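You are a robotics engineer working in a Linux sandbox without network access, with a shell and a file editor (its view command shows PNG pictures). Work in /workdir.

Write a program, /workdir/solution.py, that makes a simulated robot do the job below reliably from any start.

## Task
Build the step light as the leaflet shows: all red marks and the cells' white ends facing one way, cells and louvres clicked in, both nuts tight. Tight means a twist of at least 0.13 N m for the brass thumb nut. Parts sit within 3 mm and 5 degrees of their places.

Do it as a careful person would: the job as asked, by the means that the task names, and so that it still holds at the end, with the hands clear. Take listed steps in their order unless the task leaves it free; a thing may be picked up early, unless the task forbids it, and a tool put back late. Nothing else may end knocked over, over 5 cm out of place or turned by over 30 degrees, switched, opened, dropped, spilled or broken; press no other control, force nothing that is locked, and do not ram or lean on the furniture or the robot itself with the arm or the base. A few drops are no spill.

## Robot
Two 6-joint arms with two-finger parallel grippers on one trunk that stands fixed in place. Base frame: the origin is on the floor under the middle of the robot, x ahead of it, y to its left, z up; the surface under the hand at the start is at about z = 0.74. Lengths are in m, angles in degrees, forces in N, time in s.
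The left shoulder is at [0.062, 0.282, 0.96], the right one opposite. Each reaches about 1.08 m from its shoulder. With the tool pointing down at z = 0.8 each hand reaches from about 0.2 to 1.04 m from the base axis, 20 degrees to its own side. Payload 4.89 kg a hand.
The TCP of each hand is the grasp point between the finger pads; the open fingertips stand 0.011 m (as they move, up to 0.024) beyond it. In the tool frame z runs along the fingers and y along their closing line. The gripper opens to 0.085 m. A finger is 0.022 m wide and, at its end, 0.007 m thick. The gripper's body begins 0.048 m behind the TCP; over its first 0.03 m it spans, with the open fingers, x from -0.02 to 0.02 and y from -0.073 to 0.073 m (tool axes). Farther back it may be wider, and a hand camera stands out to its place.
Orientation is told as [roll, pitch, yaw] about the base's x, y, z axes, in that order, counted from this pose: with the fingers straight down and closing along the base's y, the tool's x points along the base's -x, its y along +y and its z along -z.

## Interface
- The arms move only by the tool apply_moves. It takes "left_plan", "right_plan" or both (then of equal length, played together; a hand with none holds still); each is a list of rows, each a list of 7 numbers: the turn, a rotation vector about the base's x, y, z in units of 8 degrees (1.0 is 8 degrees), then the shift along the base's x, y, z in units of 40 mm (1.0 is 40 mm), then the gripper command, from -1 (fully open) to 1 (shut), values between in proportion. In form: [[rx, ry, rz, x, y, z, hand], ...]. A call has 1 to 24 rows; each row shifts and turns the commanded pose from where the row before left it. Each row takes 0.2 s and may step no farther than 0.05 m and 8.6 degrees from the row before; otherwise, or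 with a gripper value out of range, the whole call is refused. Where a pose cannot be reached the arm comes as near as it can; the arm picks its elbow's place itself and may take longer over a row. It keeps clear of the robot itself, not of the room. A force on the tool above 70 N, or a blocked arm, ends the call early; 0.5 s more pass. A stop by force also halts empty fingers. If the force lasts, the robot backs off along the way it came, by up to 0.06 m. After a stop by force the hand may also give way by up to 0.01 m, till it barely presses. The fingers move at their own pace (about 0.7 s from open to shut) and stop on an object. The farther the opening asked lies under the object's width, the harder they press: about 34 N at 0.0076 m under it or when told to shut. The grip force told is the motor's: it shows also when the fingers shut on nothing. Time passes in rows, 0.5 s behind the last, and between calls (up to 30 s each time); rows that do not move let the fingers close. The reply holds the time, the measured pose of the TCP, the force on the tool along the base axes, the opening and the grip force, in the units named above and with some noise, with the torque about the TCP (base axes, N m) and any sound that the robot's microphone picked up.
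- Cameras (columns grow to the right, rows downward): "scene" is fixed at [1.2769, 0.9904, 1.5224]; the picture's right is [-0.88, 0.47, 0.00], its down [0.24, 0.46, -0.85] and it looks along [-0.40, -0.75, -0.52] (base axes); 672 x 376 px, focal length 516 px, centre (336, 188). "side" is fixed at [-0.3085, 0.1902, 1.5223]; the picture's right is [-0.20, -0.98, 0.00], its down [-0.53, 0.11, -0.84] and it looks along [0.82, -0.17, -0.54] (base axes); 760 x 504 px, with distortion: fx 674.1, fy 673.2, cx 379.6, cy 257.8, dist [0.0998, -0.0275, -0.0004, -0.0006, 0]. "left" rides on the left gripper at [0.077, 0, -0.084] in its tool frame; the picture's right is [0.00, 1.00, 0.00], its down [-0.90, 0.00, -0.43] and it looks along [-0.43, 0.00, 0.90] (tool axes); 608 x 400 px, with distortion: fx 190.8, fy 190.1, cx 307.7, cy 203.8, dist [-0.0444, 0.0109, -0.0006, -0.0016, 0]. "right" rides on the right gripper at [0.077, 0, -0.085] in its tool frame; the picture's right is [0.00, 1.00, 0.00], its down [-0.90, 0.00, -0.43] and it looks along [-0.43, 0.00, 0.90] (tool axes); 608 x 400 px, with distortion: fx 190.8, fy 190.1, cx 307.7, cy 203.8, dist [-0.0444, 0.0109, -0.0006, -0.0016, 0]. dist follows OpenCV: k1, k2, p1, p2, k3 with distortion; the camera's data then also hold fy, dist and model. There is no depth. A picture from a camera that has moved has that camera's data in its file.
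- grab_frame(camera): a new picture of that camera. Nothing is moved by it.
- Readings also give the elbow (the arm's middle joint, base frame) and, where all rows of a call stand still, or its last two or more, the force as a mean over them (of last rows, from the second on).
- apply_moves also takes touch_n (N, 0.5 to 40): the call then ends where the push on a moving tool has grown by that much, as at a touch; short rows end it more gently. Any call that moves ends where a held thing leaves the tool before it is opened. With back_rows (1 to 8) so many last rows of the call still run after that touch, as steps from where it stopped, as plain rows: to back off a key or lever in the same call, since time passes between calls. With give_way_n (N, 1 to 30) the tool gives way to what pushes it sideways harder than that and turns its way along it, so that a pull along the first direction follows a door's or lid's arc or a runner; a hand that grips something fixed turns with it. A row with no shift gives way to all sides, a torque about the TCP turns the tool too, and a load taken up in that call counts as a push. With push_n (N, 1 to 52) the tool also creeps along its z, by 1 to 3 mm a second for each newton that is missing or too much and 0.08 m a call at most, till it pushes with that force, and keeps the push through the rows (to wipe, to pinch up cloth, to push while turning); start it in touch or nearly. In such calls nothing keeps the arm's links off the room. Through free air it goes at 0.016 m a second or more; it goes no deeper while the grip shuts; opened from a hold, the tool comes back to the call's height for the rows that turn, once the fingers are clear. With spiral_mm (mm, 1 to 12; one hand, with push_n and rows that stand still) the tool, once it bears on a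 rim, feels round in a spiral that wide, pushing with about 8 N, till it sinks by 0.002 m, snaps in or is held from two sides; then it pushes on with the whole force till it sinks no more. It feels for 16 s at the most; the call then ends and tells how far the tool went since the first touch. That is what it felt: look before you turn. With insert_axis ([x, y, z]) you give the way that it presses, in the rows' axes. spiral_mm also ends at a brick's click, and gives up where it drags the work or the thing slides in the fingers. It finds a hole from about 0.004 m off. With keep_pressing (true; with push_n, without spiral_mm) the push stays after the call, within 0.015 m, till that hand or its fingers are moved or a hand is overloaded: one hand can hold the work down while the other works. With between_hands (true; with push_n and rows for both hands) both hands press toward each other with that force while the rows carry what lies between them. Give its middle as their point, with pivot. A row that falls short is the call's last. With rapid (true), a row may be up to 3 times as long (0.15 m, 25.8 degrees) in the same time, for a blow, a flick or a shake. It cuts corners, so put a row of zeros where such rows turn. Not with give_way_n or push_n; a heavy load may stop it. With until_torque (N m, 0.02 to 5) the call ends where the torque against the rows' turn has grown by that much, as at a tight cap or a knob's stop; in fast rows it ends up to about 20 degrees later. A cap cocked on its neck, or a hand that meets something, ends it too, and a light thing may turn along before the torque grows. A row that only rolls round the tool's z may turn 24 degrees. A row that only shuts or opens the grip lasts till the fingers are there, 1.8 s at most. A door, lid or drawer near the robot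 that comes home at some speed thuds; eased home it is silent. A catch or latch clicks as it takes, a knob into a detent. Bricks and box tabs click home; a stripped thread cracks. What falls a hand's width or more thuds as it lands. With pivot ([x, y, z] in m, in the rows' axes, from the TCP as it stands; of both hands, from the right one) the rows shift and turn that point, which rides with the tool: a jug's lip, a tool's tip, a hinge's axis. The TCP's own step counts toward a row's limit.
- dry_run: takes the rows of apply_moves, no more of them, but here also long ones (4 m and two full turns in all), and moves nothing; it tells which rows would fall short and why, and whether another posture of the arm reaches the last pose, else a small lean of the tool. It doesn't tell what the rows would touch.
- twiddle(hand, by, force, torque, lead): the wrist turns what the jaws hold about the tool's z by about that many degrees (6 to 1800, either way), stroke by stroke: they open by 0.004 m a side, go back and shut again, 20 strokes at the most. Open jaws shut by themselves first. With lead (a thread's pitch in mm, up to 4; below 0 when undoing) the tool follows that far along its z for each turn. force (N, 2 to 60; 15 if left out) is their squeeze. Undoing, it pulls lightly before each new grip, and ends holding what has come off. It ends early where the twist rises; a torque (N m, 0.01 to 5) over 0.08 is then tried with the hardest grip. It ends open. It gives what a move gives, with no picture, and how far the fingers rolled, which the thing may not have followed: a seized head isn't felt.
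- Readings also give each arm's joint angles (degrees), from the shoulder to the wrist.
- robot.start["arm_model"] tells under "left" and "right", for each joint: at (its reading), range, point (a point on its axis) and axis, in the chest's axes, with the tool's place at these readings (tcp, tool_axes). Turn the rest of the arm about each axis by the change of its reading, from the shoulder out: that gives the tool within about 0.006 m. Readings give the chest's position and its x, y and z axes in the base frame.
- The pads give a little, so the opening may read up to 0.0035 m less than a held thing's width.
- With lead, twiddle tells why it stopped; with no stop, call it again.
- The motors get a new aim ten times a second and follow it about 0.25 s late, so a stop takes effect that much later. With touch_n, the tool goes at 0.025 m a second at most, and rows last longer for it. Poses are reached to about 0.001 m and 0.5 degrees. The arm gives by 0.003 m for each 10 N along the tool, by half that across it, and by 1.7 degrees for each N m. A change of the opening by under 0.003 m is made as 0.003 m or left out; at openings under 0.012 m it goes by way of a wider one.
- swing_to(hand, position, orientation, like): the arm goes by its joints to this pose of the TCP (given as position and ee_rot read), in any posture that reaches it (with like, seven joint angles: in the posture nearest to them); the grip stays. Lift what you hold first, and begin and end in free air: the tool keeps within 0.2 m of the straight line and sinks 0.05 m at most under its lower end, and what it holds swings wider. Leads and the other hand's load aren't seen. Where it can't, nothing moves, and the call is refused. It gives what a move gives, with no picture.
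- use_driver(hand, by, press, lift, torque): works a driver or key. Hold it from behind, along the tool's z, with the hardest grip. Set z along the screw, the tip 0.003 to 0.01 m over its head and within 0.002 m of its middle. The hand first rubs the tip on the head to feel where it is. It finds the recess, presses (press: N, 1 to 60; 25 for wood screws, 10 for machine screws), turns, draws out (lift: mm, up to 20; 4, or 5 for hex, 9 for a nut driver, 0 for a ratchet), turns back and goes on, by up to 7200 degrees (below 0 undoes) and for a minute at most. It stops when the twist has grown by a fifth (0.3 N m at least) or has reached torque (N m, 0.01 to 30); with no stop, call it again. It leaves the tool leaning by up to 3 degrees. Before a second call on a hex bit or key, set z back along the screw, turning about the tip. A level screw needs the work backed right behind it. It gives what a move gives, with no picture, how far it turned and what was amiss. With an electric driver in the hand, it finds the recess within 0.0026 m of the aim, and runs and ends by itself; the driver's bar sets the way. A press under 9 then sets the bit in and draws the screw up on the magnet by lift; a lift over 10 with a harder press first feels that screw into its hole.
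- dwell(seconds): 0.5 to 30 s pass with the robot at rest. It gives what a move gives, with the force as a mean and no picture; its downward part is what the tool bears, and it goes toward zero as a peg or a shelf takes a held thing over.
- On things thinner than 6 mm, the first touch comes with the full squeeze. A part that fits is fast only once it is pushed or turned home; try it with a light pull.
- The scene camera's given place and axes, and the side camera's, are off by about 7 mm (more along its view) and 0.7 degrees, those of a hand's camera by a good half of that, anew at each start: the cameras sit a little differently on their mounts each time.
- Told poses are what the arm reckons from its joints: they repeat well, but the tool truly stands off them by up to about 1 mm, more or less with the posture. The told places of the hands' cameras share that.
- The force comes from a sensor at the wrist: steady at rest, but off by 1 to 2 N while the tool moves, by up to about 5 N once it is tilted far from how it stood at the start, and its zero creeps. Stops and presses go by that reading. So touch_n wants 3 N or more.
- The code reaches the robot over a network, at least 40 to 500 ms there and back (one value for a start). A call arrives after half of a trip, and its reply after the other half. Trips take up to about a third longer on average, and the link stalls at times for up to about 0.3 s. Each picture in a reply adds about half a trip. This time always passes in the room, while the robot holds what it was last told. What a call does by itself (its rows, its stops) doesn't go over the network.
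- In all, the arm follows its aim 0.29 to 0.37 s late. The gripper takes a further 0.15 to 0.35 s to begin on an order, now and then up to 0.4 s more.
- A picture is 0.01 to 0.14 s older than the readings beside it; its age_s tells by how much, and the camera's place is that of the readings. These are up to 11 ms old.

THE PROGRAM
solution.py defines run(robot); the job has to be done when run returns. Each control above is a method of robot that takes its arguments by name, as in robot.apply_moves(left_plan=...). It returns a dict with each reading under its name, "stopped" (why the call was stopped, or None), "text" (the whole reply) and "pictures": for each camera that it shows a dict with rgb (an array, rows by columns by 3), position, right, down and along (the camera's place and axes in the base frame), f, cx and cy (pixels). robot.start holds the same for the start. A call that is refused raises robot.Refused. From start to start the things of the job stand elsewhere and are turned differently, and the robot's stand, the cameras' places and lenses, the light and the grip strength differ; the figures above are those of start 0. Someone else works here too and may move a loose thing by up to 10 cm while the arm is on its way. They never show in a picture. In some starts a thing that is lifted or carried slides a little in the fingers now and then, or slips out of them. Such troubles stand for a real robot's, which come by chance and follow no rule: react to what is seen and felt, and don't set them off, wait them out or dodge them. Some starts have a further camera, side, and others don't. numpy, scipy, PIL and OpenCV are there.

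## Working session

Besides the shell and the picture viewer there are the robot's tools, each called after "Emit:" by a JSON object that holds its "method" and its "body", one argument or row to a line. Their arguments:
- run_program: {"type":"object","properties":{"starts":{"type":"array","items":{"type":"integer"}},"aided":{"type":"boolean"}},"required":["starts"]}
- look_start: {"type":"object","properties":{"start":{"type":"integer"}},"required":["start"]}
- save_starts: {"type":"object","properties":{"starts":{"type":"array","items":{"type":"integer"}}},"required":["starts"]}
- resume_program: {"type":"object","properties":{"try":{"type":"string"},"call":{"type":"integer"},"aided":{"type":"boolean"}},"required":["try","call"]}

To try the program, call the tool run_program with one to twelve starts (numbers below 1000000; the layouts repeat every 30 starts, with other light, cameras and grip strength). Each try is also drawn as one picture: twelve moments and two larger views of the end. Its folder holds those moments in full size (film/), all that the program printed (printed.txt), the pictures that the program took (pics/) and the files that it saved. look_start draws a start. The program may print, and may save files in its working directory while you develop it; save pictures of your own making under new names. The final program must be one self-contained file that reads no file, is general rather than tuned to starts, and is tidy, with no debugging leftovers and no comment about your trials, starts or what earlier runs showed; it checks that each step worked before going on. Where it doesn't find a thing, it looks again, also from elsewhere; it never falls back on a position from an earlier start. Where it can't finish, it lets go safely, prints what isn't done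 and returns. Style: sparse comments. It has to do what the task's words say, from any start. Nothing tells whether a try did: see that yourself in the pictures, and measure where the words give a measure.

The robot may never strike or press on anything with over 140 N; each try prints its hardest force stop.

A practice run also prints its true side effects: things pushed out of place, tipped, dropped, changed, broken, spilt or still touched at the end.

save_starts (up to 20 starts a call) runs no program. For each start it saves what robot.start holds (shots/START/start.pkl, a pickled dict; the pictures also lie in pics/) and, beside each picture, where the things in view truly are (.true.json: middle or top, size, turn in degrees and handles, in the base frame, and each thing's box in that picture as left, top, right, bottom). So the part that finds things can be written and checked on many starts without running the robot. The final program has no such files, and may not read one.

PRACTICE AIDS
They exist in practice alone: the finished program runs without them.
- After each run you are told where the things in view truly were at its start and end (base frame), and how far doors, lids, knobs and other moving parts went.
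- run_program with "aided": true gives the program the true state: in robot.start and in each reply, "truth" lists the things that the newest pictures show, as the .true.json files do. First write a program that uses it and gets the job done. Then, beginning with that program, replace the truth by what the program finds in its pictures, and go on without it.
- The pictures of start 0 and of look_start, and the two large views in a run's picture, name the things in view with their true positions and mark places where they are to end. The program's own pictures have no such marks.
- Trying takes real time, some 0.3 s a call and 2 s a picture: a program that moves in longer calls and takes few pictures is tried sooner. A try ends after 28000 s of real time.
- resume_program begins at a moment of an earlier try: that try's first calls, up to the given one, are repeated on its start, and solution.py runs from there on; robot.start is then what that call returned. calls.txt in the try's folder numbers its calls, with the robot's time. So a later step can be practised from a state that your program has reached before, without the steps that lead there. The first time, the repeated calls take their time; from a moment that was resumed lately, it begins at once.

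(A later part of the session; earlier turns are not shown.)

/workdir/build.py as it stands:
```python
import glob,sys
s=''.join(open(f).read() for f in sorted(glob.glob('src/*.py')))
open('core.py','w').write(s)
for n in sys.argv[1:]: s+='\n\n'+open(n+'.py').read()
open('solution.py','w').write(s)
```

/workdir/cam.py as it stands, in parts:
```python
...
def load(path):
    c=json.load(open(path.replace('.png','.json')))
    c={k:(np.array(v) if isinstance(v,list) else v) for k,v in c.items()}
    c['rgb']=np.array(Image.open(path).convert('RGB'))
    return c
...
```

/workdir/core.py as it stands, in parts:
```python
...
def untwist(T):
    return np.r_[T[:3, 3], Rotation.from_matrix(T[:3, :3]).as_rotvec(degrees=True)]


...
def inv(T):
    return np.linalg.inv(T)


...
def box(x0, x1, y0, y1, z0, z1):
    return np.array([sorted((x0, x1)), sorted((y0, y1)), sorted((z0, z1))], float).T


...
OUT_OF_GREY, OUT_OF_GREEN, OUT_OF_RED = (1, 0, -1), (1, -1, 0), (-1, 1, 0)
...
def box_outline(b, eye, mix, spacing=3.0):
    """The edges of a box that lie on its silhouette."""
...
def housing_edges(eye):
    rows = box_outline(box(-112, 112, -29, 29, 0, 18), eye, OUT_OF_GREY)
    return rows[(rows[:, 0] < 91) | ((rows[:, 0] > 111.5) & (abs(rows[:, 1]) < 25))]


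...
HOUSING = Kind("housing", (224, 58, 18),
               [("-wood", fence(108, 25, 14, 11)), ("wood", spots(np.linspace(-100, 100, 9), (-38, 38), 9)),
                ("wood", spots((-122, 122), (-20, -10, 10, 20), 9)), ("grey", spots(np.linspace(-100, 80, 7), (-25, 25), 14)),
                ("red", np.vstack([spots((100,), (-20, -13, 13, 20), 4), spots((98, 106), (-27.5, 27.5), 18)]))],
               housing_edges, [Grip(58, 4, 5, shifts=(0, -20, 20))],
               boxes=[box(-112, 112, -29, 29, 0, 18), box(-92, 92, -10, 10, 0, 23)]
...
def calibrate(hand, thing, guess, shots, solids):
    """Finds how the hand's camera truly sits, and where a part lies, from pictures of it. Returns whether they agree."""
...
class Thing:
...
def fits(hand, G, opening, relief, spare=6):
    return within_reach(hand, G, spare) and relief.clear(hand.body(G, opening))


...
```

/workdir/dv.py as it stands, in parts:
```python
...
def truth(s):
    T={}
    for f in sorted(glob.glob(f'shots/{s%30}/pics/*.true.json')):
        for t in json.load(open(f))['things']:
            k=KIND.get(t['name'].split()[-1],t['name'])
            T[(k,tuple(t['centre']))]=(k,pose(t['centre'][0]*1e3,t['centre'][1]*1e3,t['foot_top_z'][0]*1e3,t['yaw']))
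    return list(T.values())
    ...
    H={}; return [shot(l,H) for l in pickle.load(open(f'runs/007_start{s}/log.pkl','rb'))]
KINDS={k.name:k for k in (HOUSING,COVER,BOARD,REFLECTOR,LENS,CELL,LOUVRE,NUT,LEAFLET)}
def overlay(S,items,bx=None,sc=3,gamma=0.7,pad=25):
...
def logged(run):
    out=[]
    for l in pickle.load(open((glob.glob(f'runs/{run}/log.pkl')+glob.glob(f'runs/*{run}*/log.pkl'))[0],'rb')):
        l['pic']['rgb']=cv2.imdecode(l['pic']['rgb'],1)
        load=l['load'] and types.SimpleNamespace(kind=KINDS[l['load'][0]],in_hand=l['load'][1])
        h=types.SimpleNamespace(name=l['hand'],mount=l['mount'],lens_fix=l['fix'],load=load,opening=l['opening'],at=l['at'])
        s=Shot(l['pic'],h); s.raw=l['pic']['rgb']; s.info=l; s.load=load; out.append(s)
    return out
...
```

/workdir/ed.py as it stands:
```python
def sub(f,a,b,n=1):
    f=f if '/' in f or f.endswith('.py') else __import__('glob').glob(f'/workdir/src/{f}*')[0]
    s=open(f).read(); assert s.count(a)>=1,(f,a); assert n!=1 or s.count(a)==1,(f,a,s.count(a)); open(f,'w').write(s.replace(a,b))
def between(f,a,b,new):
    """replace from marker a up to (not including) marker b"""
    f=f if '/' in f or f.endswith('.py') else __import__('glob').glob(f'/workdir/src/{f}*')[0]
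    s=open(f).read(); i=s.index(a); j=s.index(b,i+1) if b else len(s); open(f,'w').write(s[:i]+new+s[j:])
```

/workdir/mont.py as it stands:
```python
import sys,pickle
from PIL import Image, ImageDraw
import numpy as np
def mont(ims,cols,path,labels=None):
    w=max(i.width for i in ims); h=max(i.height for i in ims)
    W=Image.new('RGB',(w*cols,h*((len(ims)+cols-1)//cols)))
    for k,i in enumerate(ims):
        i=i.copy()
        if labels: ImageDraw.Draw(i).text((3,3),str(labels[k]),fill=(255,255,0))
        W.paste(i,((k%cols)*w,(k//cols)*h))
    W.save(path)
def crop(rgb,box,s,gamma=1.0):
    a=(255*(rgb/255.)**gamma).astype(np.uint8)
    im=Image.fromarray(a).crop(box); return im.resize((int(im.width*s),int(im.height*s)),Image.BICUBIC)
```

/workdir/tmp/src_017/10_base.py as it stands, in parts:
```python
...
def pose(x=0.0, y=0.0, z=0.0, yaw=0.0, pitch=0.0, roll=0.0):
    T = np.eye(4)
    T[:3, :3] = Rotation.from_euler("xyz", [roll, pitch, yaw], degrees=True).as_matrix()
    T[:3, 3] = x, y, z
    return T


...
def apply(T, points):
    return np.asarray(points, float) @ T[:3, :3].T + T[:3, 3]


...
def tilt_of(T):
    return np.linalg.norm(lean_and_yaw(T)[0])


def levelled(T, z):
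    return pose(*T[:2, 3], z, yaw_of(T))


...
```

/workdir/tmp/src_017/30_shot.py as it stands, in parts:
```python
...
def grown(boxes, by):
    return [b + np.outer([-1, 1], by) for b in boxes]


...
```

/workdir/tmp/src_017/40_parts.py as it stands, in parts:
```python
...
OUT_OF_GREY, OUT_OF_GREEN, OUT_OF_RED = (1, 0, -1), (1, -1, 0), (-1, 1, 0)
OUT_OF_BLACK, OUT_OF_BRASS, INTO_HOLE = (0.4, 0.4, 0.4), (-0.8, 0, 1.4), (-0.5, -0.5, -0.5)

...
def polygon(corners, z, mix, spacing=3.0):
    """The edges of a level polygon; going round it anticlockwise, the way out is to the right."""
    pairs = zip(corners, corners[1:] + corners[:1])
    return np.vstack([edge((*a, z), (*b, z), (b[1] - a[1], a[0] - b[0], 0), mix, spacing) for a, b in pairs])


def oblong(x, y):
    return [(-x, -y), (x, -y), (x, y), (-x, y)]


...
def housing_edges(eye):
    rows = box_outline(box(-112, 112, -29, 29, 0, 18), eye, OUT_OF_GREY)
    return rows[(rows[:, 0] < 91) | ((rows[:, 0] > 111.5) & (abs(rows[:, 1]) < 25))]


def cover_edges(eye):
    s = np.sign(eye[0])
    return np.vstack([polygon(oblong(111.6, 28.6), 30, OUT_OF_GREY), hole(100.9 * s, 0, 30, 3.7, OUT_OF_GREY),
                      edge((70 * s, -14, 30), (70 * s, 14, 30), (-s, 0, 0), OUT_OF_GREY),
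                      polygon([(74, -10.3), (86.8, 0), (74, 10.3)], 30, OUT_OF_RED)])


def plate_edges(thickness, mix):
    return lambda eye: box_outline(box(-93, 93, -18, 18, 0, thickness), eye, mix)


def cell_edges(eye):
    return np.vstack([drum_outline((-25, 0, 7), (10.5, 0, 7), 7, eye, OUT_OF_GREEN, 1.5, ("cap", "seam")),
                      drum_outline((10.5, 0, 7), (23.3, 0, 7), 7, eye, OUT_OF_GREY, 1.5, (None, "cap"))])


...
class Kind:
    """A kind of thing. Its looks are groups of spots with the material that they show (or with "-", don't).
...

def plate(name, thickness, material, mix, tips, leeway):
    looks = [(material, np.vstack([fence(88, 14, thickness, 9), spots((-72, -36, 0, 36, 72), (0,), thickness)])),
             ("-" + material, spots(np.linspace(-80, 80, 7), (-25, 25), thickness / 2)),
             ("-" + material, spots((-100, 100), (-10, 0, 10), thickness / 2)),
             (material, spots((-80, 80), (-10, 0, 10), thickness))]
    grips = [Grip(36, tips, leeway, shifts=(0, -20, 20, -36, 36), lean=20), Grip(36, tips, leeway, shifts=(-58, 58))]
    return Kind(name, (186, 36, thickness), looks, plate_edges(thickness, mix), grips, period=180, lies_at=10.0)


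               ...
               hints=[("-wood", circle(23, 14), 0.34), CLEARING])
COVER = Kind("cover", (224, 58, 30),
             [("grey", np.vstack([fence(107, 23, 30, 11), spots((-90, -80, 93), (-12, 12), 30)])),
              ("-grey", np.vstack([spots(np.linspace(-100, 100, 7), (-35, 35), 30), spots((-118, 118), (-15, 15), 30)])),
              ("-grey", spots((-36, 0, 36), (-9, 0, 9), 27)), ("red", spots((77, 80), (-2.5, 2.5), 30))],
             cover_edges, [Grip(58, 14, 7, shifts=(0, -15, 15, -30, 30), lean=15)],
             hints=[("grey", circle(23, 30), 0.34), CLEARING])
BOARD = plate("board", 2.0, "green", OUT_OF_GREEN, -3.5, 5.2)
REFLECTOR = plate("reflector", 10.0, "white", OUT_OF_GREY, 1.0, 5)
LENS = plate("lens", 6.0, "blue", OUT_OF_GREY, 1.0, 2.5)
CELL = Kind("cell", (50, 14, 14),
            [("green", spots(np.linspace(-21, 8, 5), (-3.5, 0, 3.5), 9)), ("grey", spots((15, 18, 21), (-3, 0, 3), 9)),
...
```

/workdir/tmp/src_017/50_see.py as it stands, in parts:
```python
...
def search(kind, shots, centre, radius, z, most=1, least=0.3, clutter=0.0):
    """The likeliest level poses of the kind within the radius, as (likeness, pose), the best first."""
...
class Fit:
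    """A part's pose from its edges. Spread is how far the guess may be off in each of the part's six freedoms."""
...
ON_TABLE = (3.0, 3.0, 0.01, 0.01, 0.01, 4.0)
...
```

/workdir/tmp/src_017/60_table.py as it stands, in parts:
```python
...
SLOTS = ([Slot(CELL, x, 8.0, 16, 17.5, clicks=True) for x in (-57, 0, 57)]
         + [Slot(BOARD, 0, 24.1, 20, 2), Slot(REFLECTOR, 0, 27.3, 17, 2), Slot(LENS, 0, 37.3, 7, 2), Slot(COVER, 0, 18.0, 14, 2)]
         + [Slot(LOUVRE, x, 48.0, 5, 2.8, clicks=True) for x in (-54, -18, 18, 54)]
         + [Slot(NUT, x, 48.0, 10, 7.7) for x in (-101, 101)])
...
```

View /workdir/tmp/a.png

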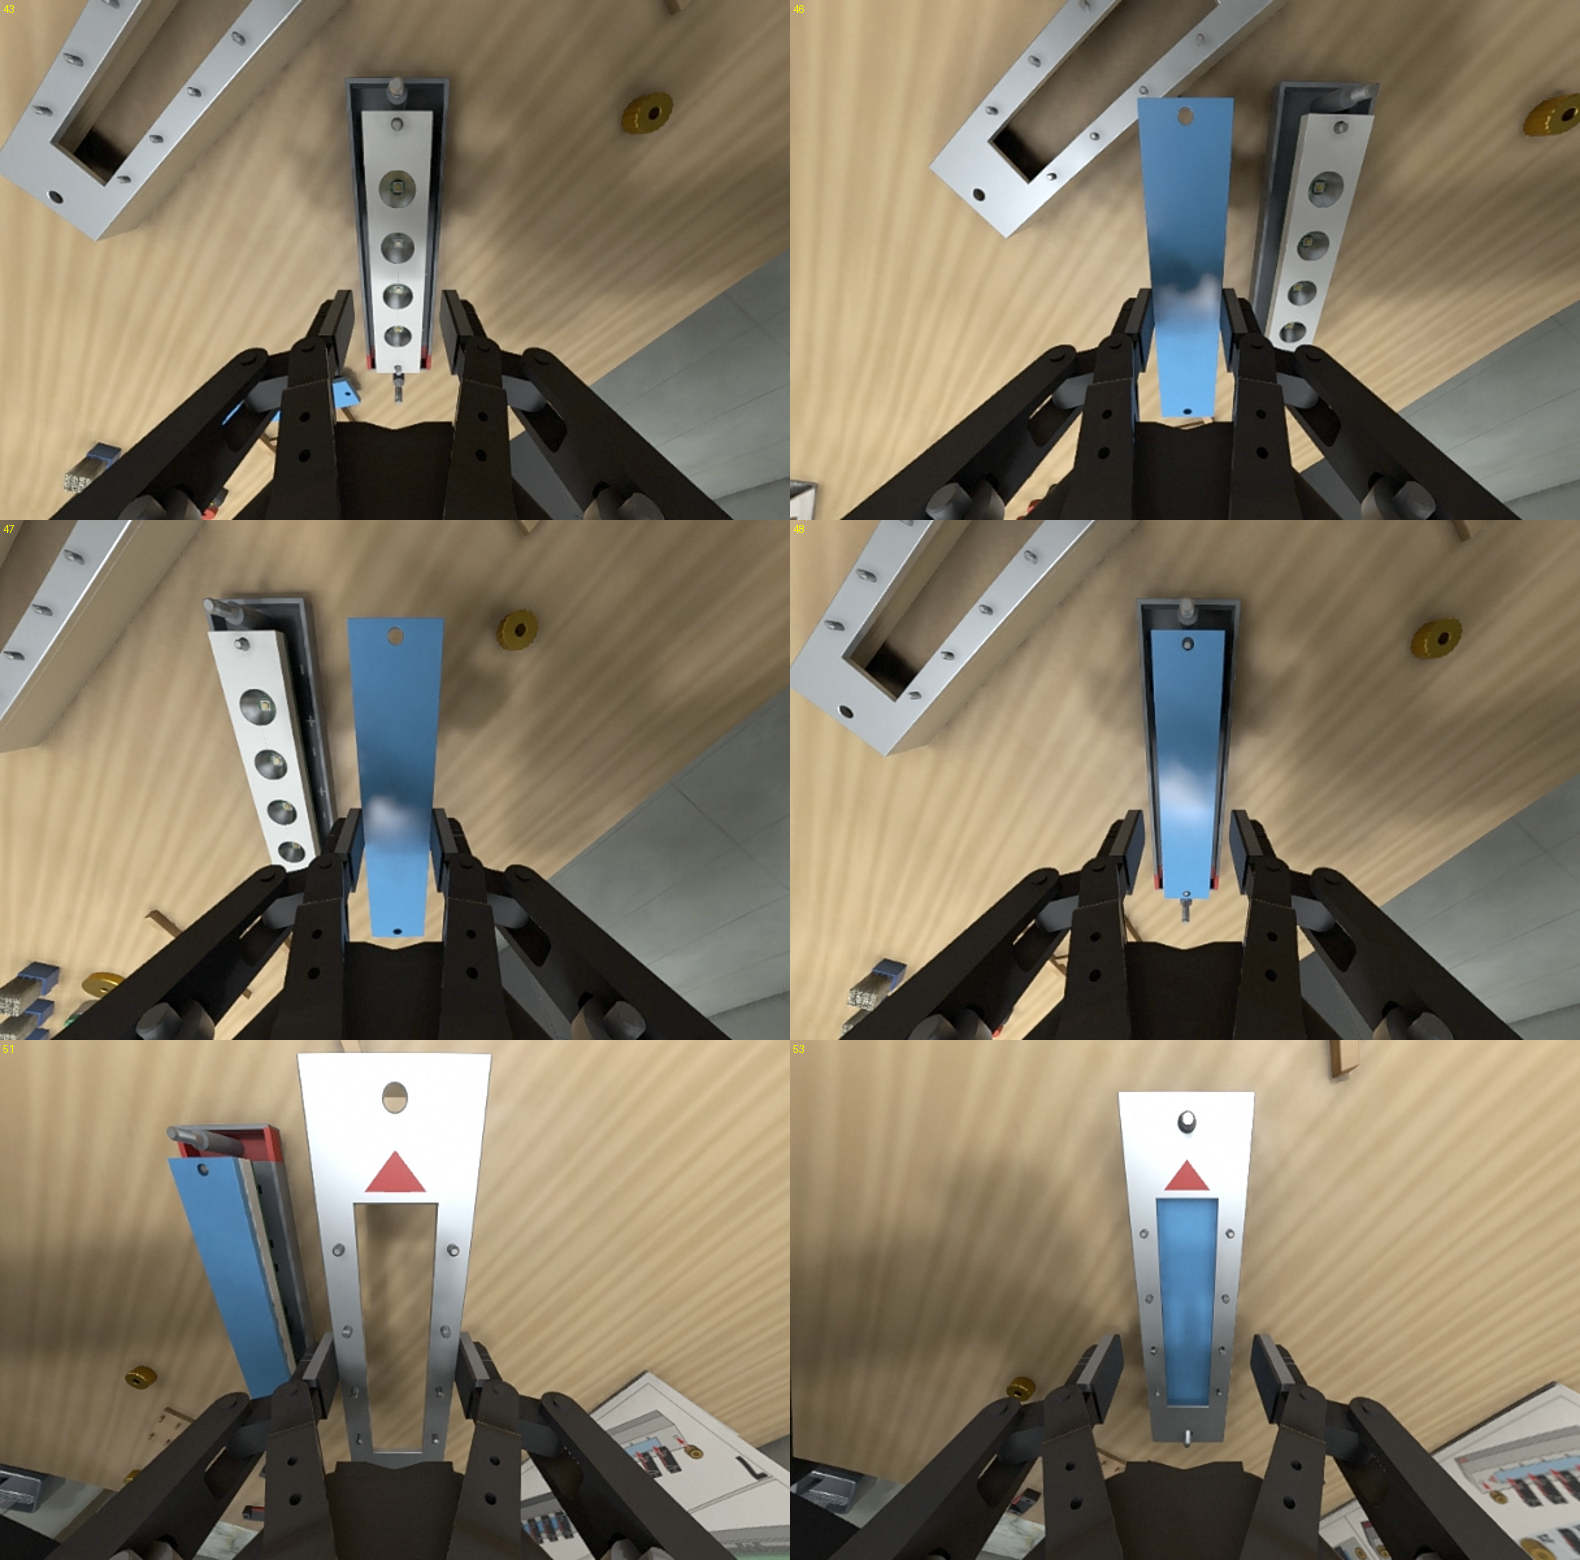

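```bash
cd /workdir && cat slips.py slides.py; python3 slips.py 016 017; python3 slides.py 016 017 | cut -c1-200 | head -70
```

```text
import sys,glob,re
for r in sys.argv[1:]:
  for d in sorted(glob.glob(f'runs/{r}_start*'),key=lambda s:int(s.split('start')[1])):
    L=open(d+'/trace.txt').read().split('\n'); t0=None; tot=0; n=0; out=[]; kind=''; calls=0
    for l in L:
        m=re.search(r'\] PICK (\w+)',l)
        if m: kind=m.group(1)
        m=re.search(r'apply .*t=([\d.]+) \[(.*?)\].* w ([\d.]+) ([\d.]+)',l)
        if not m: continue
        t,f=float(m.group(1)),float(m.group(4)); calls+=1
        if t0 is None and f>10 and float(m.group(3))>5: t0=t; n+=1; calls=0
        elif t0 is not None and f<5:
            tot+=t-t0
            if 'left the tool' in l: out.append('%s@%.0fs/c%d/r%s'%(kind[:3],t-t0,calls,re.search(r'row (\d+)',l).group(1)))
            t0=None
    print(d[5:],n,'carries %.0fs'%tot,*out)
import sys,glob,re,pickle
from dv import *
for r in sys.argv[1:]:
  for d in sorted(glob.glob(f'runs/{r}_start*'),key=lambda s:int(s.split('start')[1])):
    F=pickle.load(open(d+'/fits.pkl','rb')); out=[]; last=None
    for i,f in enumerate(F):
        if f['spread'][1] in (0.5,0.4):
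            v=untwist(inv(f['guess'])@f['pose'])
            if np.linalg.norm(v[:3])>1.3 and abs(v[4])<2.5 or f['support']<0.45:
                out.append('%d:%s(%.1f,%.1f,%.1f|%.1f s%.1f)'%(i,f['kind'][:3],*v[:3],v[4],f['support']))
    print(d[5:],*out[:9])
016_start30 3 carries 46s cel@2s/c1/r5
016_start36 19 carries 467s cel@4s/c1/r19 ref@2s/c1/r6 len@2s/c1/r7
016_start40 11 carries 247s
016_start51 14 carries 855s
016_start54 13 carries 845s
016_start58 17 carries 660s
017_start60 14 carries 364s
017_start61 14 carries 521s
017_start62 14 carries 548s
017_start63 14 carries 359s
017_start64 5 carries 89s boa@2s/c1/r8 boa@8s/c3/r6
017_start65 13 carries 362s len@3s/c1/r9 len@22s/c7/r14
017_start66 17 carries 661s lou@4s/c1/r14
017_start67 5 carries 120s ref@30s/c13/r7
017_start68 12 carries 277s len@7s/c2/r8 len@14s/c5/r6
017_start69 15 carries 573s
017_start70 5 carries 113s boa@3s/c1/r11 boa@24s/c8/r16
017_start71 14 carries 400s
016_start30
016_start36
016_start40
016_start51
016_start54 54:cov(0.1,-0.1,0.3|-0.1 s0.4) 57:cov(-0.0,-0.0,0.4|0.2 s0.4) 59:cov(-0.0,0.0,0.3|0.0 s0.4) 62:cov(-0.0,0.1,0.3|0.1 s0.4) 69:cov(-0.1,-0.1,0.6|-0.0 s0.4) 71:cov(-0.0,-0.0,-0.2|0.1 s0.4) 74
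016_start58
017_start60 39:ref(-0.4,0.4,1.6|-0.8 s0.9) 40:ref(-0.4,0.4,1.3|0.2 s0.9) 54:len(2.0,0.2,-0.1|0.1 s1.0) 55:len(2.0,0.1,-0.2|0.0 s1.0) 63:len(2.0,0.1,-0.2|0.0 s1.0) 72:len(1.8,0.2,-0.4|0.1 s1.0) 73:len(
017_start61 53:cov(-0.1,0.5,-1.9|-0.2 s0.9) 54:cov(-0.1,0.5,-1.9|-0.1 s0.9)
017_start62 71:len(2.5,-0.1,-0.2|0.2 s1.0) 72:len(2.6,-0.1,-0.2|0.1 s1.0)
017_start63 102:len(-1.8,0.4,0.0|-0.2 s1.0) 111:len(-1.4,0.4,-0.1|-0.2 s1.0) 114:len(2.0,-0.0,-0.3|0.2 s1.0) 119:len(-1.6,0.4,-0.2|-0.1 s1.0) 120:len(-1.6,0.4,-0.2|-0.1 s1.0)
017_start64 160:boa(0.1,-0.7,-1.6|-0.6 s0.9) 161:boa(0.1,-0.6,-1.9|-0.6 s1.0)
017_start65 43:ref(1.4,0.0,0.2|0.2 s1.0) 50:len(1.5,-0.2,0.1|0.2 s1.0) 51:len(1.5,-0.2,0.2|0.2 s1.0) 81:len(-0.0,0.0,-2.0|0.2 s1.0)
017_start66 64:cov(0.1,-0.1,-4.2|-0.0 s1.0)
017_start67 43:ref(0.2,0.0,-3.7|0.4 s1.0)
017_start68 45:len(0.3,-0.4,-3.4|-2.4 s1.0) 46:len(0.3,-0.3,-3.5|-2.4 s1.0) 63:len(0.2,-0.5,-2.1|-0.4 s1.0) 64:len(0.1,-0.5,-2.1|-0.3 s1.0)
017_start69
017_start70 54:boa(-0.2,0.3,-1.6|-0.8 s0.9)
017_start71
```

```bash
cd /workdir && cat > tmp/e1.py <<'EOF'
from ed import *
sub('40','''    rows = box_outline(box(-112, 112, -29, 29, 0, 18), eye, OUT_OF_GREY)
    return rows[(rows[:, 0] < 91) | ((rows[:, 0] > 111.5) & (abs(rows[:, 1]) < 25))]''',
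'''    rows = box_outline(box(-112, 112, -29, 29, 0, 18), eye, OUT_OF_GREY)
    return rows[(rows[:, 2] > 17.9) & ((rows[:, 0] < 91) | ((rows[:, 0] > 111.5) & (abs(rows[:, 1]) < 25)))]''')
EOF
cp core.py tmp/core_017.py; PYTHONPATH=. python3 tmp/e1.py; python3 build.py devlog xf
cat > tmp/c1.py <<'EOF'
import sys; sys.path.insert(0,'/workdir')
from dv import *
import core
def old(eye):
    rows = box_outline(box(-112, 112, -29, 29, 0, 18), eye, OUT_OF_GREY)
    return rows[(rows[:, 0] < 91) | ((rows[:, 0] > 111.5) & (abs(rows[:, 1]) < 25))]
new=HOUSING.edges
for st in range(60,72):
    S=logged(f'017_start{st}'); F=pickle.load(open(f'runs/017_start{st}/fits.pkl','rb'))
    groups={}
    for f in F:
        if f['spread'][0]==4.0 and f['kind']=='housing': groups.setdefault(S[f['shots'][0]].hand.name,[]).append(f)
    tr=[T for k,T in truth(st) if k=='housing'][0]
    for name,g in groups.items():
        shots=[S[f['shots'][0]] for f in g]; h=shots[0].hand
        for s in shots: s.hand=h
        out=[]
        for e in (old,new):
            HOUSING.edges=e; h.lens_fix=np.eye(4); th=Thing(HOUSING,g[0]['guess'])
            ok=calibrate(h,th,g[0]['guess'],shots,g[0]['solids'])
            out.append(f"{int(ok)} {untwist(h.lens_fix)} {untwist(inv(tr)@th.pose)[[0,1,5]]}")
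        print(st,name[0],len(shots),' | '.join(out))
EOF
python3 tmp/c1.py
```

```text
60 l 6 1 [-4.73  2.34 -3.12  0.02 -0.27  0.31] [ 0.02  0.6  -0.03] | 1 [-5.18  2.27 -3.62 -0.05 -0.15  0.31] [-0.    0.61  0.02]
60 r 6 1 [-7.89  2.14  3.17  0.03 -0.06  0.13] [-0.39 -0.23  0.12] | 1 [-8.37  2.26  2.88  0.02  0.07  0.11] [-0.41 -0.22  0.2 ]
61 l 5 1 [ 1.25  2.66 -3.53  0.13  0.16  0.14] [-0.22  0.04 -0.17] | 1 [ 1.28  2.67 -3.81  0.09  0.16  0.12] [-0.22  0.04 -0.17]
61 r 6 1 [ 1.44  4.67  0.49  0.09 -0.19  0.05] [-0.64  0.63 -0.17] | 1 [ 1.7   4.56  0.24  0.03 -0.28  0.12] [-0.64  0.61 -0.29]
62 l 6 1 [ 6.4  -0.65  7.58 -0.15  0.19  0.62] [-0.34  0.02 -0.13] | 1 [ 6.37 -0.69  7.4  -0.19  0.19  0.65] [-0.37  0.   -0.16]
62 r 6 1 [-4.11  1.48  7.86 -0.01 -0.3  -0.13] [-0.25 -0.16 -0.17] | 1 [-4.21  1.48  7.78 -0.02 -0.28 -0.11] [-0.26 -0.17 -0.17]
63 l 6 1 [ 2.42  3.56 -0.07  0.19 -0.21 -0.  ] [-0.14  0.22  0.03] | 1 [ 1.9   3.72 -0.29  0.21 -0.05 -0.06] [-0.18  0.22  0.15]
63 r 6 1 [ 2.82  1.47 -6.15  0.21  0.03  0.17] [-0.37 -0.07  0.13] | 1 [ 2.4   1.52 -6.51  0.19  0.15  0.16] [-0.39 -0.08  0.17]
64 l 6 1 [-1.44  1.24  1.35  0.04  0.01 -0.11] [ 0.45 -0.01  0.19] | 1 [-1.61  1.24  1.04  0.01  0.05 -0.1 ] [0.45 0.   0.19]
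64 r 6 1 [ 1.19 -2.23 -4.57 -0.   -0.45  0.53] [ 0.93 -0.82 -0.11] | 1 [ 0.82 -2.1  -4.86 -0.01 -0.37  0.55] [ 0.92 -0.76 -0.11]
65 l 6 1 [ 3.22 -0.46  0.72  0.42 -0.21  0.53] [ 0.2  -0.06 -0.92] | 1 [ 2.91 -0.4   0.48  0.41 -0.12  0.51] [ 0.2  -0.07 -0.85]
65 r 6 1 [ 0.08 -4.22  0.72  0.27  0.18  0.35] [ 0.93 -0.29 -0.57] | 1 [-0.17 -4.18  0.39  0.24  0.25  0.34] [ 0.91 -0.28 -0.54]
66 l 6 1 [ 0.55 -2.1   1.84  0.09 -0.24 -0.1 ] [0.4  0.34 0.22] | 1 [ 0.22 -2.05  1.6   0.07 -0.16 -0.08] [0.41 0.32 0.24]
66 r 6 1 [-1.34 -3.29  6.01 -0.13 -0.4  -0.07] [-0.19 -0.48  0.14] | 1 [-1.61 -3.28  5.91 -0.15 -0.33 -0.07] [-0.15 -0.55  0.18]
67 l 6 1 [-4.76 -3.03 -0.15 -0.07  0.02  0.03] [ 0.28 -0.39 -0.79] | 1 [-4.97 -2.97 -0.17 -0.06  0.08  0.01] [ 0.28 -0.39 -0.74]
67 r 6 1 [-7.76  0.18  1.28  0.17  0.37 -0.22] [-0.56  0.14 -0.29] | 1 [-7.86  0.16  1.26  0.16  0.39 -0.21] [-0.57  0.14 -0.29]
68 l 6 1 [ 5.18 -1.61  1.31 -0.18 -0.95 -0.14] [-0.09 -0.28 -0.71] | 1 [ 4.9  -1.59  0.99 -0.22 -0.87 -0.15] [-0.11 -0.29 -0.67]
68 r 6 1 [-3.43 -1.41 -4.75  0.21  0.4  -0.05] [ 0.71 -0.09 -0.23] | 1 [-3.73 -1.38 -5.    0.19  0.48 -0.05] [ 0.69 -0.09 -0.2 ]
69 l 6 1 [ 0.81 -2.16  6.73 -0.29 -0.11  0.15] [ 0.47 -0.69  0.08] | 1 [ 0.51 -2.08  6.58 -0.29 -0.02  0.13] [ 0.45 -0.69  0.13]
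69 r 5 1 [-1.38  5.26 -7.32  0.12  0.28 -0.09] [0.77 0.14 0.43] | 1 [-1.05  5.25 -7.7   0.05  0.22 -0.12] [0.7  0.04 0.42]
70 l 6 1 [-0.24 -4.53 -4.9  -0.05 -0.12  0.28] [-0.03  0.22 -0.62] | 1 [-0.39 -4.52 -5.02 -0.06 -0.08  0.28] [-0.04  0.21 -0.6 ]
70 r 6 1 [ 1.45  5.84  0.34 -0.2   0.3   0.03] [-0.65 -0.68 -0.43] | 1 [ 1.48  5.58  0.11 -0.31  0.27  0.09] [-0.64 -0.6  -0.49]
71 l 6 1 [-0.4   4.95  2.29  0.24 -0.06 -0.03] [ 0.53 -0.63  0.3 ] | 1 [-1.14  5.18  1.98  0.27  0.17 -0.12] [ 0.47 -0.62  0.49]
71 r 6 1 [ 1.4   0.06  1.2  -0.08 -0.4   0.15] [ 0.1  -0.12  0.49] | 1 [ 1.43  0.02  0.93 -0.12 -0.39  0.13] [ 0.09 -0.13  0.49]
```

```bash
cd /workdir && cat > tmp/c2.py <<'EOF'
import sys; sys.path.insert(0,'/workdir')
from dv import *
def old(eye):
    rows = box_outline(box(-112, 112, -29, 29, 0, 18), eye, OUT_OF_GREY)
    return rows[(rows[:, 0] < 91) | ((rows[:, 0] > 111.5) & (abs(rows[:, 1]) < 25))]
new=HOUSING.edges
R={0:{},1:{}}
for st in range(60,72):
    S=logged(f'017_start{st}'); F=pickle.load(open(f'runs/017_start{st}/fits.pkl','rb'))
    groups={}
    for f in F:
        if f['spread'][0]==4.0 and f['kind']=='housing': groups.setdefault(S[f['shots'][0]].hand.name,[]).append(f)
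    for v,e in enumerate((old,new)):
        HOUSING.edges=e; H={}
        for name,g in groups.items():
            shots=[S[f['shots'][0]] for f in g]; h=H[name]=shots[0].hand
            for s in shots: s.hand=h
            h.lens_fix=np.eye(4); calibrate(h,Thing(HOUSING,g[0]['guess']),g[0]['guess'],shots,g[0]['solids'])
        seen=set()
        for f in F:
            if len(f['shots'])==2 and f['spread']==ON_TABLE and f['sweep'] is None and f['kind']!='housing' and f['support']>0.7 and tilt_of(f['pose'])<0.1:
                a,b=[S[i] for i in f['shots']]
                if a.load or b.load: continue
                a.hand=b.hand=H[a.hand.name]; K=KINDS[f['kind']]
                A,B=[Fit(K,f['pose'],[s],ON_TABLE,f['solids']).pose for s in (a,b)]
                d=(inv(b.tool)@B)[:3,3]-(inv(b.tool)@A)[:3,3]
                z=Fit(K,f['pose'],[a,b],(3,3,3,.01,.01,4),f['solids']).pose[2,3]-f['pose'][2,3]
                R[v].setdefault(f['kind'],[]).append([d[0],d[1],z])
for v in R:
    for k,a in R[v].items(): a=np.array(a); print(v,k,len(a),'mean',a.mean(0),'sd',a.std(0))
EOF
python3 tmp/c2.py
```

```text
0 cell 37 mean [-0.01  0.01 -0.34] sd [0.28 0.27 0.91]
0 board 48 mean [-0.02 -0.19  0.58] sd [0.28 0.25 0.5 ]
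0 lens 51 mean [ 0.64 -0.06  0.08] sd [0.99 0.38 0.97]
0 cover 7 mean [0.16 0.04 0.2 ] sd [0.4  0.18 0.59]
0 louvre 28 mean [0.29 0.07 0.15] sd [0.19 0.28 0.32]
0 nut 8 mean [ 0.05  0.16 -0.38] sd [0.17 0.35 0.53]
0 reflector 7 mean [0.02 0.25 0.1 ] sd [0.83 0.18 0.62]
1 cell 37 mean [ 0.03 -0.03 -0.13] sd [0.27 0.27 0.89]
1 board 48 mean [-0.02 -0.3   0.87] sd [0.28 0.26 0.51]
1 lens 51 mean [ 0.62 -0.19  0.55] sd [0.95 0.45 1.24]
1 cover 7 mean [0.12 0.01 0.42] sd [0.39 0.15 0.55]
1 louvre 28 mean [ 0.31 -0.05  0.46] sd [0.19 0.23 0.25]
1 nut 8 mean [ 0.08  0.12 -0.21] sd [0.17 0.32 0.53]
1 reflector 7 mean [-0.03  0.19  0.33] sd [0.81 0.14 0.69]
```

```bash
cd /workdir && cp tmp/src_017/40_parts.py src/40_parts.py && cat > tmp/e1.py <<'EOF'
from ed import *
sub('40','''OUT_OF_BLACK, OUT_OF_BRASS, INTO_HOLE = (0.4, 0.4, 0.4), (-0.8, 0, 1.4), (-0.5, -0.5, -0.5)''',
'''OUT_OF_BLACK, OUT_OF_WHITE, OUT_OF_BRASS, INTO_HOLE = (0.4, 0.4, 0.4), (0.5, 0, -1.5), (-0.8, 0, 1.4), (-0.5, -0.5, -0.5)''')
sub('40','''def cover_edges(eye):''','''def rim_edges(eye):
    rows = housing_edges(eye)
    return rows[rows[:, 2] > 17.9]


def cover_edges(eye):''')
sub('40','''def cell_edges(eye):''','''def reflector_edges(eye):
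    return polygon(oblong(93, 18), 10, OUT_OF_WHITE)


def cell_edges(eye):''')
sub('40','def plate(name, thickness, material, mix, tips, leeway):','def plate(name, thickness, material, edges, tips, leeway):')
sub('40','looks, plate_edges(thickness, mix), grips,','looks, edges, grips,')
between('40','BOARD = plate','CELL = Kind','''BOARD = plate("board", 2.0, "green", plate_edges(2, OUT_OF_GREEN), -5.0, 6.7)
REFLECTOR = plate("reflector", 10.0, "white", reflector_edges, -4.0, 10)
LENS = plate("lens", 6.0, "blue", plate_edges(6, OUT_OF_GREY), -2.5, 6)
''')
sub('40','COVER = Kind(','RIM = Kind("rim", HOUSING.size, edges=rim_edges, boxes=HOUSING.boxes)\nCOVER = Kind(')
EOF
PYTHONPATH=. python3 tmp/e1.py; python3 build.py devlog xf; sed -i 's/LOUVRE,NUT,LEAFLET)}/LOUVRE,NUT,LEAFLET,RIM)}/' dv.py
cat > tmp/c3.py <<'EOF'
# post-release views: rim fit, plate 6-dof fit, play; then following sight views fitted on the plate
import sys,re; sys.path.insert(0,'/workdir')
from dv import *
for st in range(60,72):
    run=f'017_start{st}'
    S=logged(run); F=pickle.load(open(f'runs/{run}/fits.pkl','rb')); L=open(f'runs/{run}/trace.txt').read().split('\n')
    kind=None; H=None; last=None; state=None
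    for l in L:
        m=re.search(r'\] FILL (\w+)@',l)
        if m: kind=m.group(1)
        m=re.search(r'frame \w+ # (\d+)',l)
        if m: last=int(m.group(1))
        m=re.search(r'fit (\d+) (housing|cover) \[(\d+), (\d+)\]',l)
        if m and S[int(m.group(3))].load and F[int(m.group(1))]['sweep']:
            f=F[int(m.group(1))]
            if f['support']>0.5 and m.group(2)=='housing': H=f['pose']
            if state and state[0].kind is not COVER and state[3]<2:
                slot,B,play,_=state; state[3]+=1
                g=B@play@slot.pose
                fit=Fit(slot.kind,g,[S[i] for i in f['shots']],ON_TABLE,[(B,HOUSING.boxes[2:])],sweep=(4,4,0,0,0,2))
                print('      sight',f['shots'],'lean %.0f'%tilt_of(S[f['shots'][0]].tool),untwist(inv(g)@fit.pose)[[0,1,5]],'sup %.2f n %d'%(fit.support,fit.count),fit.error[[0,1,5]])
        if ' shows ' in l and kind in ('board','reflector','lens','cover'):
            slot=[s for s in SLOTS if s.kind.name==kind][0]; s=S[last]; B=H; txt=''
            if kind!='cover':
                rim=Fit(RIM,H,[s],ON_TABLE,[(H@slot.pose,grown(slot.kind.boxes,2))],sweep=(3,3,0,0,0,2)); B=rim.pose
                txt='rim %s sup %.2f n %d'%(untwist(inv(H)@B)[[0,1,5]],rim.support,rim.count)
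            g=B@slot.pose; studs=[(B,HOUSING.boxes[2:])]
            free=Fit(slot.kind,g,[s],(3,3,3,0.01,3,4),studs,sweep=(3,3,0,0,0,2))
            flat=Fit(slot.kind,g,[s],ON_TABLE,studs,sweep=(3,3,0,0,0,2))
            ends=apply(inv(g)@free.pose,[[-93,0,0],[93,0,0]])[:,2]
            print(st,kind[:3],last,'lean %.0f'%tilt_of(s.tool),txt,'| ends',ends,'sup %.2f'%free.support,'| play',untwist(inv(g)@flat.pose)[[0,1,5]],'sup %.2f'%flat.support)
            state=[slot,B,levelled(inv(g)@flat.pose,0),0]
EOF
python3 tmp/c3.py
```

```text
60 boa 37 lean 0 rim [ 0.36 -0.09  0.05] sup 0.95 n 146 | ends [1.85 5.92] sup 0.92 | play [-0.66 -0.3  -0.36] sup 0.81
      sight [40, 41] lean 0 [0.49 1.05 0.16] sup 0.53 n 192 [0.14 0.08 0.1 ]
60 ref 42 lean 0 rim [-0.47  0.05 -0.02] sup 0.95 n 135 | ends [0.34 1.19] sup 1.00 | play [-0.23 -0.36  0.26] sup 1.00
      sight [45, 46] lean 20 [ 0.43 -0.1  -0.01] sup 0.96 n 230 [0.09 0.04 0.04]
      sight [53, 54] lean 20 [ 0.38 -0.14  0.  ] sup 0.97 n 230 [0.08 0.04 0.04]
61 boa 38 lean 0 rim [ 0.18  0.04 -0.  ] sup 0.98 n 159 | ends [3.18 1.62] sup 0.90 | play [-0.35 -0.28 -0.35] sup 0.88
      sight [41, 42] lean 0 [-0.46 -0.23  0.26] sup 0.49 n 188 [0.13 0.09 0.09]
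61 ref 43 lean 0 rim [-0.03  0.05  0.05] sup 0.99 n 148 | ends [0.64 0.4 ] sup 1.00 | play [-0.39 -0.38 -0.24] sup 1.00
      sight [46, 47] lean 0 [-0.17 -0.1   0.02] sup 1.00 n 182 [0.09 0.05 0.05]
61 len 48 lean 1 rim [ 0.55  0.08 -0.19] sup 0.98 n 149 | ends [1.52 0.04] sup 0.99 | play [-0.44  0.36  0.18] sup 1.00
      sight [51, 52] lean 0 [-0.36  0.55 -0.04] sup 0.89 n 203 [0.08 0.06 0.06]
61 cov 53 lean 0  | ends [-0.4   1.84] sup 0.88 | play [0.16 0.39 0.15] sup 0.84
62 boa 51 lean 2 rim [-0.02 -0.35 -0.  ] sup 0.97 n 146 | ends [1.36 0.89] sup 0.85 | play [-0.12  0.61 -0.1 ] sup 0.83
      sight [54, 55] lean 20 [-0.71 -1.53  0.33] sup 0.43 n 247 [0.11 0.06 0.07]
62 ref 58 lean 20 rim [ 0.28  0.19 -0.1 ] sup 1.00 n 138 | ends [-0.28 -0.63] sup 1.00 | play [-1.07  0.46  0.19] sup 1.00
      sight [63, 64] lean 19 [-0.29 -0.13 -0.12] sup 0.97 n 239 [0.06 0.04 0.04]
62 len 67 lean 19 rim [ 1.54 -0.12 -0.08] sup 0.86 n 137 | ends [-1.2   0.77] sup 0.99 | play [-3.1   0.52  0.03] sup 0.92
      sight [70, 71] lean 1 [ 2.02 -0.26  0.08] sup 0.86 n 212 [0.09 0.05 0.05]
      sight [78, 79] lean 1 [ 2.08 -0.1   0.08] sup 0.80 n 212 [0.1  0.05 0.06]
62 cov 82 lean 0  | ends [-0.19  0.12] sup 0.88 | play [ 0.25  0.89 -0.38] sup 0.88
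63 boa 37 lean 0 rim [ 0.48  0.12 -0.07] sup 0.98 n 158 | ends [2.9  1.47] sup 0.94 | play [-0.37 -0.03 -0.04] sup 0.91
      sight [40, 41] lean 10 [-0.26  0.45 -0.1 ] sup 0.50 n 208 [0.14 0.07 0.08]
63 ref 42 lean 10 rim [-0.03 -0.06 -0.02] sup 0.97 n 153 | ends [-0.13 -0.29] sup 1.00 | play [ 0.49  0.19 -0.09] sup 1.00
      sight [47, 48] lean 20 [ 0.26 -0.07 -0.05] sup 0.97 n 228 [0.08 0.04 0.04]
      sight [55, 56] lean 20 [ 0.44 -0.08 -0.06] sup 0.95 n 228 [0.08 0.04 0.04]
65 boa 37 lean 1 rim [ 0.15 -0.12 -0.02] sup 0.99 n 158 | ends [1.62 2.02] sup 0.85 | play [0.25 0.32 0.06] sup 0.78
      sight [40, 41] lean 20 [-0.47 -1.51  0.64] sup 0.42 n 245 [0.14 0.06 0.07]
65 ref 44 lean 19 rim [ 0.14 -0.18 -0.02] sup 0.96 n 138 | ends [-0.04 -0.36] sup 1.00 | play [ 0.38  0.33 -0.09] sup 1.00
      sight [49, 50] lean 21 [0.47 0.27 0.  ] sup 0.97 n 236 [0.08 0.03 0.04]
      sight [62, 63] lean 10 [-0.26  0.32 -0.03] sup 0.97 n 207 [0.09 0.04 0.05]
66 boa 41 lean 1 rim [-0.24  0.54 -0.01] sup 0.89 n 158 | ends [3.91 1.75] sup 0.89 | play [-0.01 -0.29  0.02] sup 0.87
      sight [44, 45] lean 0 [-0.66 -0.75 -1.09] sup 0.34 n 197 [0.21 0.1  0.11]
66 ref 46 lean 0 rim [-0.17  0.1  -0.03] sup 0.91 n 148 | ends [0.45 0.37] sup 1.00 | play [-0.19 -0.19 -0.06] sup 1.00
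      sight [49, 50] lean 5 [-0.4  -0.21 -0.05] sup 1.00 n 201 [0.08 0.04 0.05]
66 len 51 lean 6 rim [ 0.01  0.83 -0.05] sup 0.92 n 153 | ends [1.99 0.42] sup 0.99 | play [ 0.47 -0.39  0.02] sup 0.98
      sight [54, 55] lean 1 [-0.32 -0.47 -0.07] sup 0.85 n 214 [0.07 0.05 0.06]
      sight [56, 57] lean 0 [-0.34 -0.46 -0.04] sup 0.81 n 211 [0.08 0.06 0.06]
66 cov 66 lean 1  | ends [1.55 0.5 ] sup 0.82 | play [-0.16  0.28 -0.12] sup 0.75
67 boa 37 lean 0 rim [ 0.26 -0.3   0.01] sup 0.96 n 160 | ends [1.61 3.84] sup 0.82 | play [-0.2   0.2  -0.22] sup 0.73
      sight [40, 41] lean 20 [-0.06 -0.31  0.48] sup 0.29 n 247 [0.14 0.08 0.09]
      sight [44, 45] lean 20 [-0.86  0.57 -0.27] sup 0.40 n 252 [0.18 0.07 0.07]
68 boa 37 lean 0 rim [-0.69 -0.39  0.04] sup 0.99 n 147 | ends [0.7  2.31] sup 0.89 | play [0.66 0.44 0.04] sup 0.88
      sight [40, 41] lean 1 [-0.22  0.28 -0.55] sup 0.45 n 192 [0.15 0.09 0.09]
68 ref 42 lean 0 rim [-0.43 -0.65 -0.01] sup 0.98 n 136 | ends [0.25 0.05] sup 1.00 | play [ 0.48 -0.06 -0.07] sup 1.00
      sight [45, 46] lean 5 [-0.41  0.34 -0.12] sup 0.96 n 198 [0.1  0.05 0.05]
      sight [53, 54] lean 5 [-0.39  0.45 -0.15] sup 0.90 n 198 [0.11 0.05 0.06]
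69 boa 36 lean 0 rim [-0.31  0.4  -0.04] sup 0.99 n 158 | ends [1.65 1.09] sup 0.95 | play [ 0.29 -0.44 -0.01] sup 0.93
      sight [39, 40] lean 0 [-0.03  0.74  0.28] sup 0.43 n 194 [0.22 0.08 0.09]
69 ref 41 lean 0 rim [-0.15  0.02 -0.13] sup 0.97 n 148 | ends [-0.06  0.49] sup 1.00 | play [0.16 0.71 0.07] sup 1.00
      sight [46, 47] lean 6 [-0.17  0.02 -0.06] sup 1.00 n 199 [0.07 0.04 0.04]
69 len 48 lean 5 rim [ 0.06  0.36 -0.2 ] sup 0.98 n 148 | ends [0.23 0.44] sup 0.99 | play [-0.46 -0.45  0.07] sup 0.99
      sight [51, 52] lean 0 [ 0.02 -0.21 -0.01] sup 0.87 n 214 [0.08 0.06 0.06]
      sight [53, 54] lean 1 [ 0.11 -0.54 -0.  ] sup 0.89 n 213 [0.07 0.05 0.06]
69 cov 77 lean 0  | ends [0.62 0.41] sup 0.89 | play [0.5  0.57 0.02] sup 0.89
71 boa 37 lean 1 rim [ 0.16  0.15 -0.01] sup 0.93 n 158 | ends [2.54 1.89] sup 0.87 | play [-0.08  0.36  0.07] sup 0.86
      sight [40, 41] lean 5 [ 0.12 -0.4   0.72] sup 0.35 n 194 [0.17 0.11 0.11]
71 ref 42 lean 6 rim [-0.26  0.07  0.03] sup 0.90 n 148 | ends [0.28 0.4 ] sup 1.00 | play [-0.11  0.41  0.08] sup 1.00
      sight [45, 46] lean 10 [ 0.21 -0.05 -0.02] sup 0.96 n 198 [0.09 0.04 0.04]
      sight [53, 54] lean 9 [ 0.23 -0.08 -0.05] sup 0.96 n 198 [0.09 0.04 0.04]
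```

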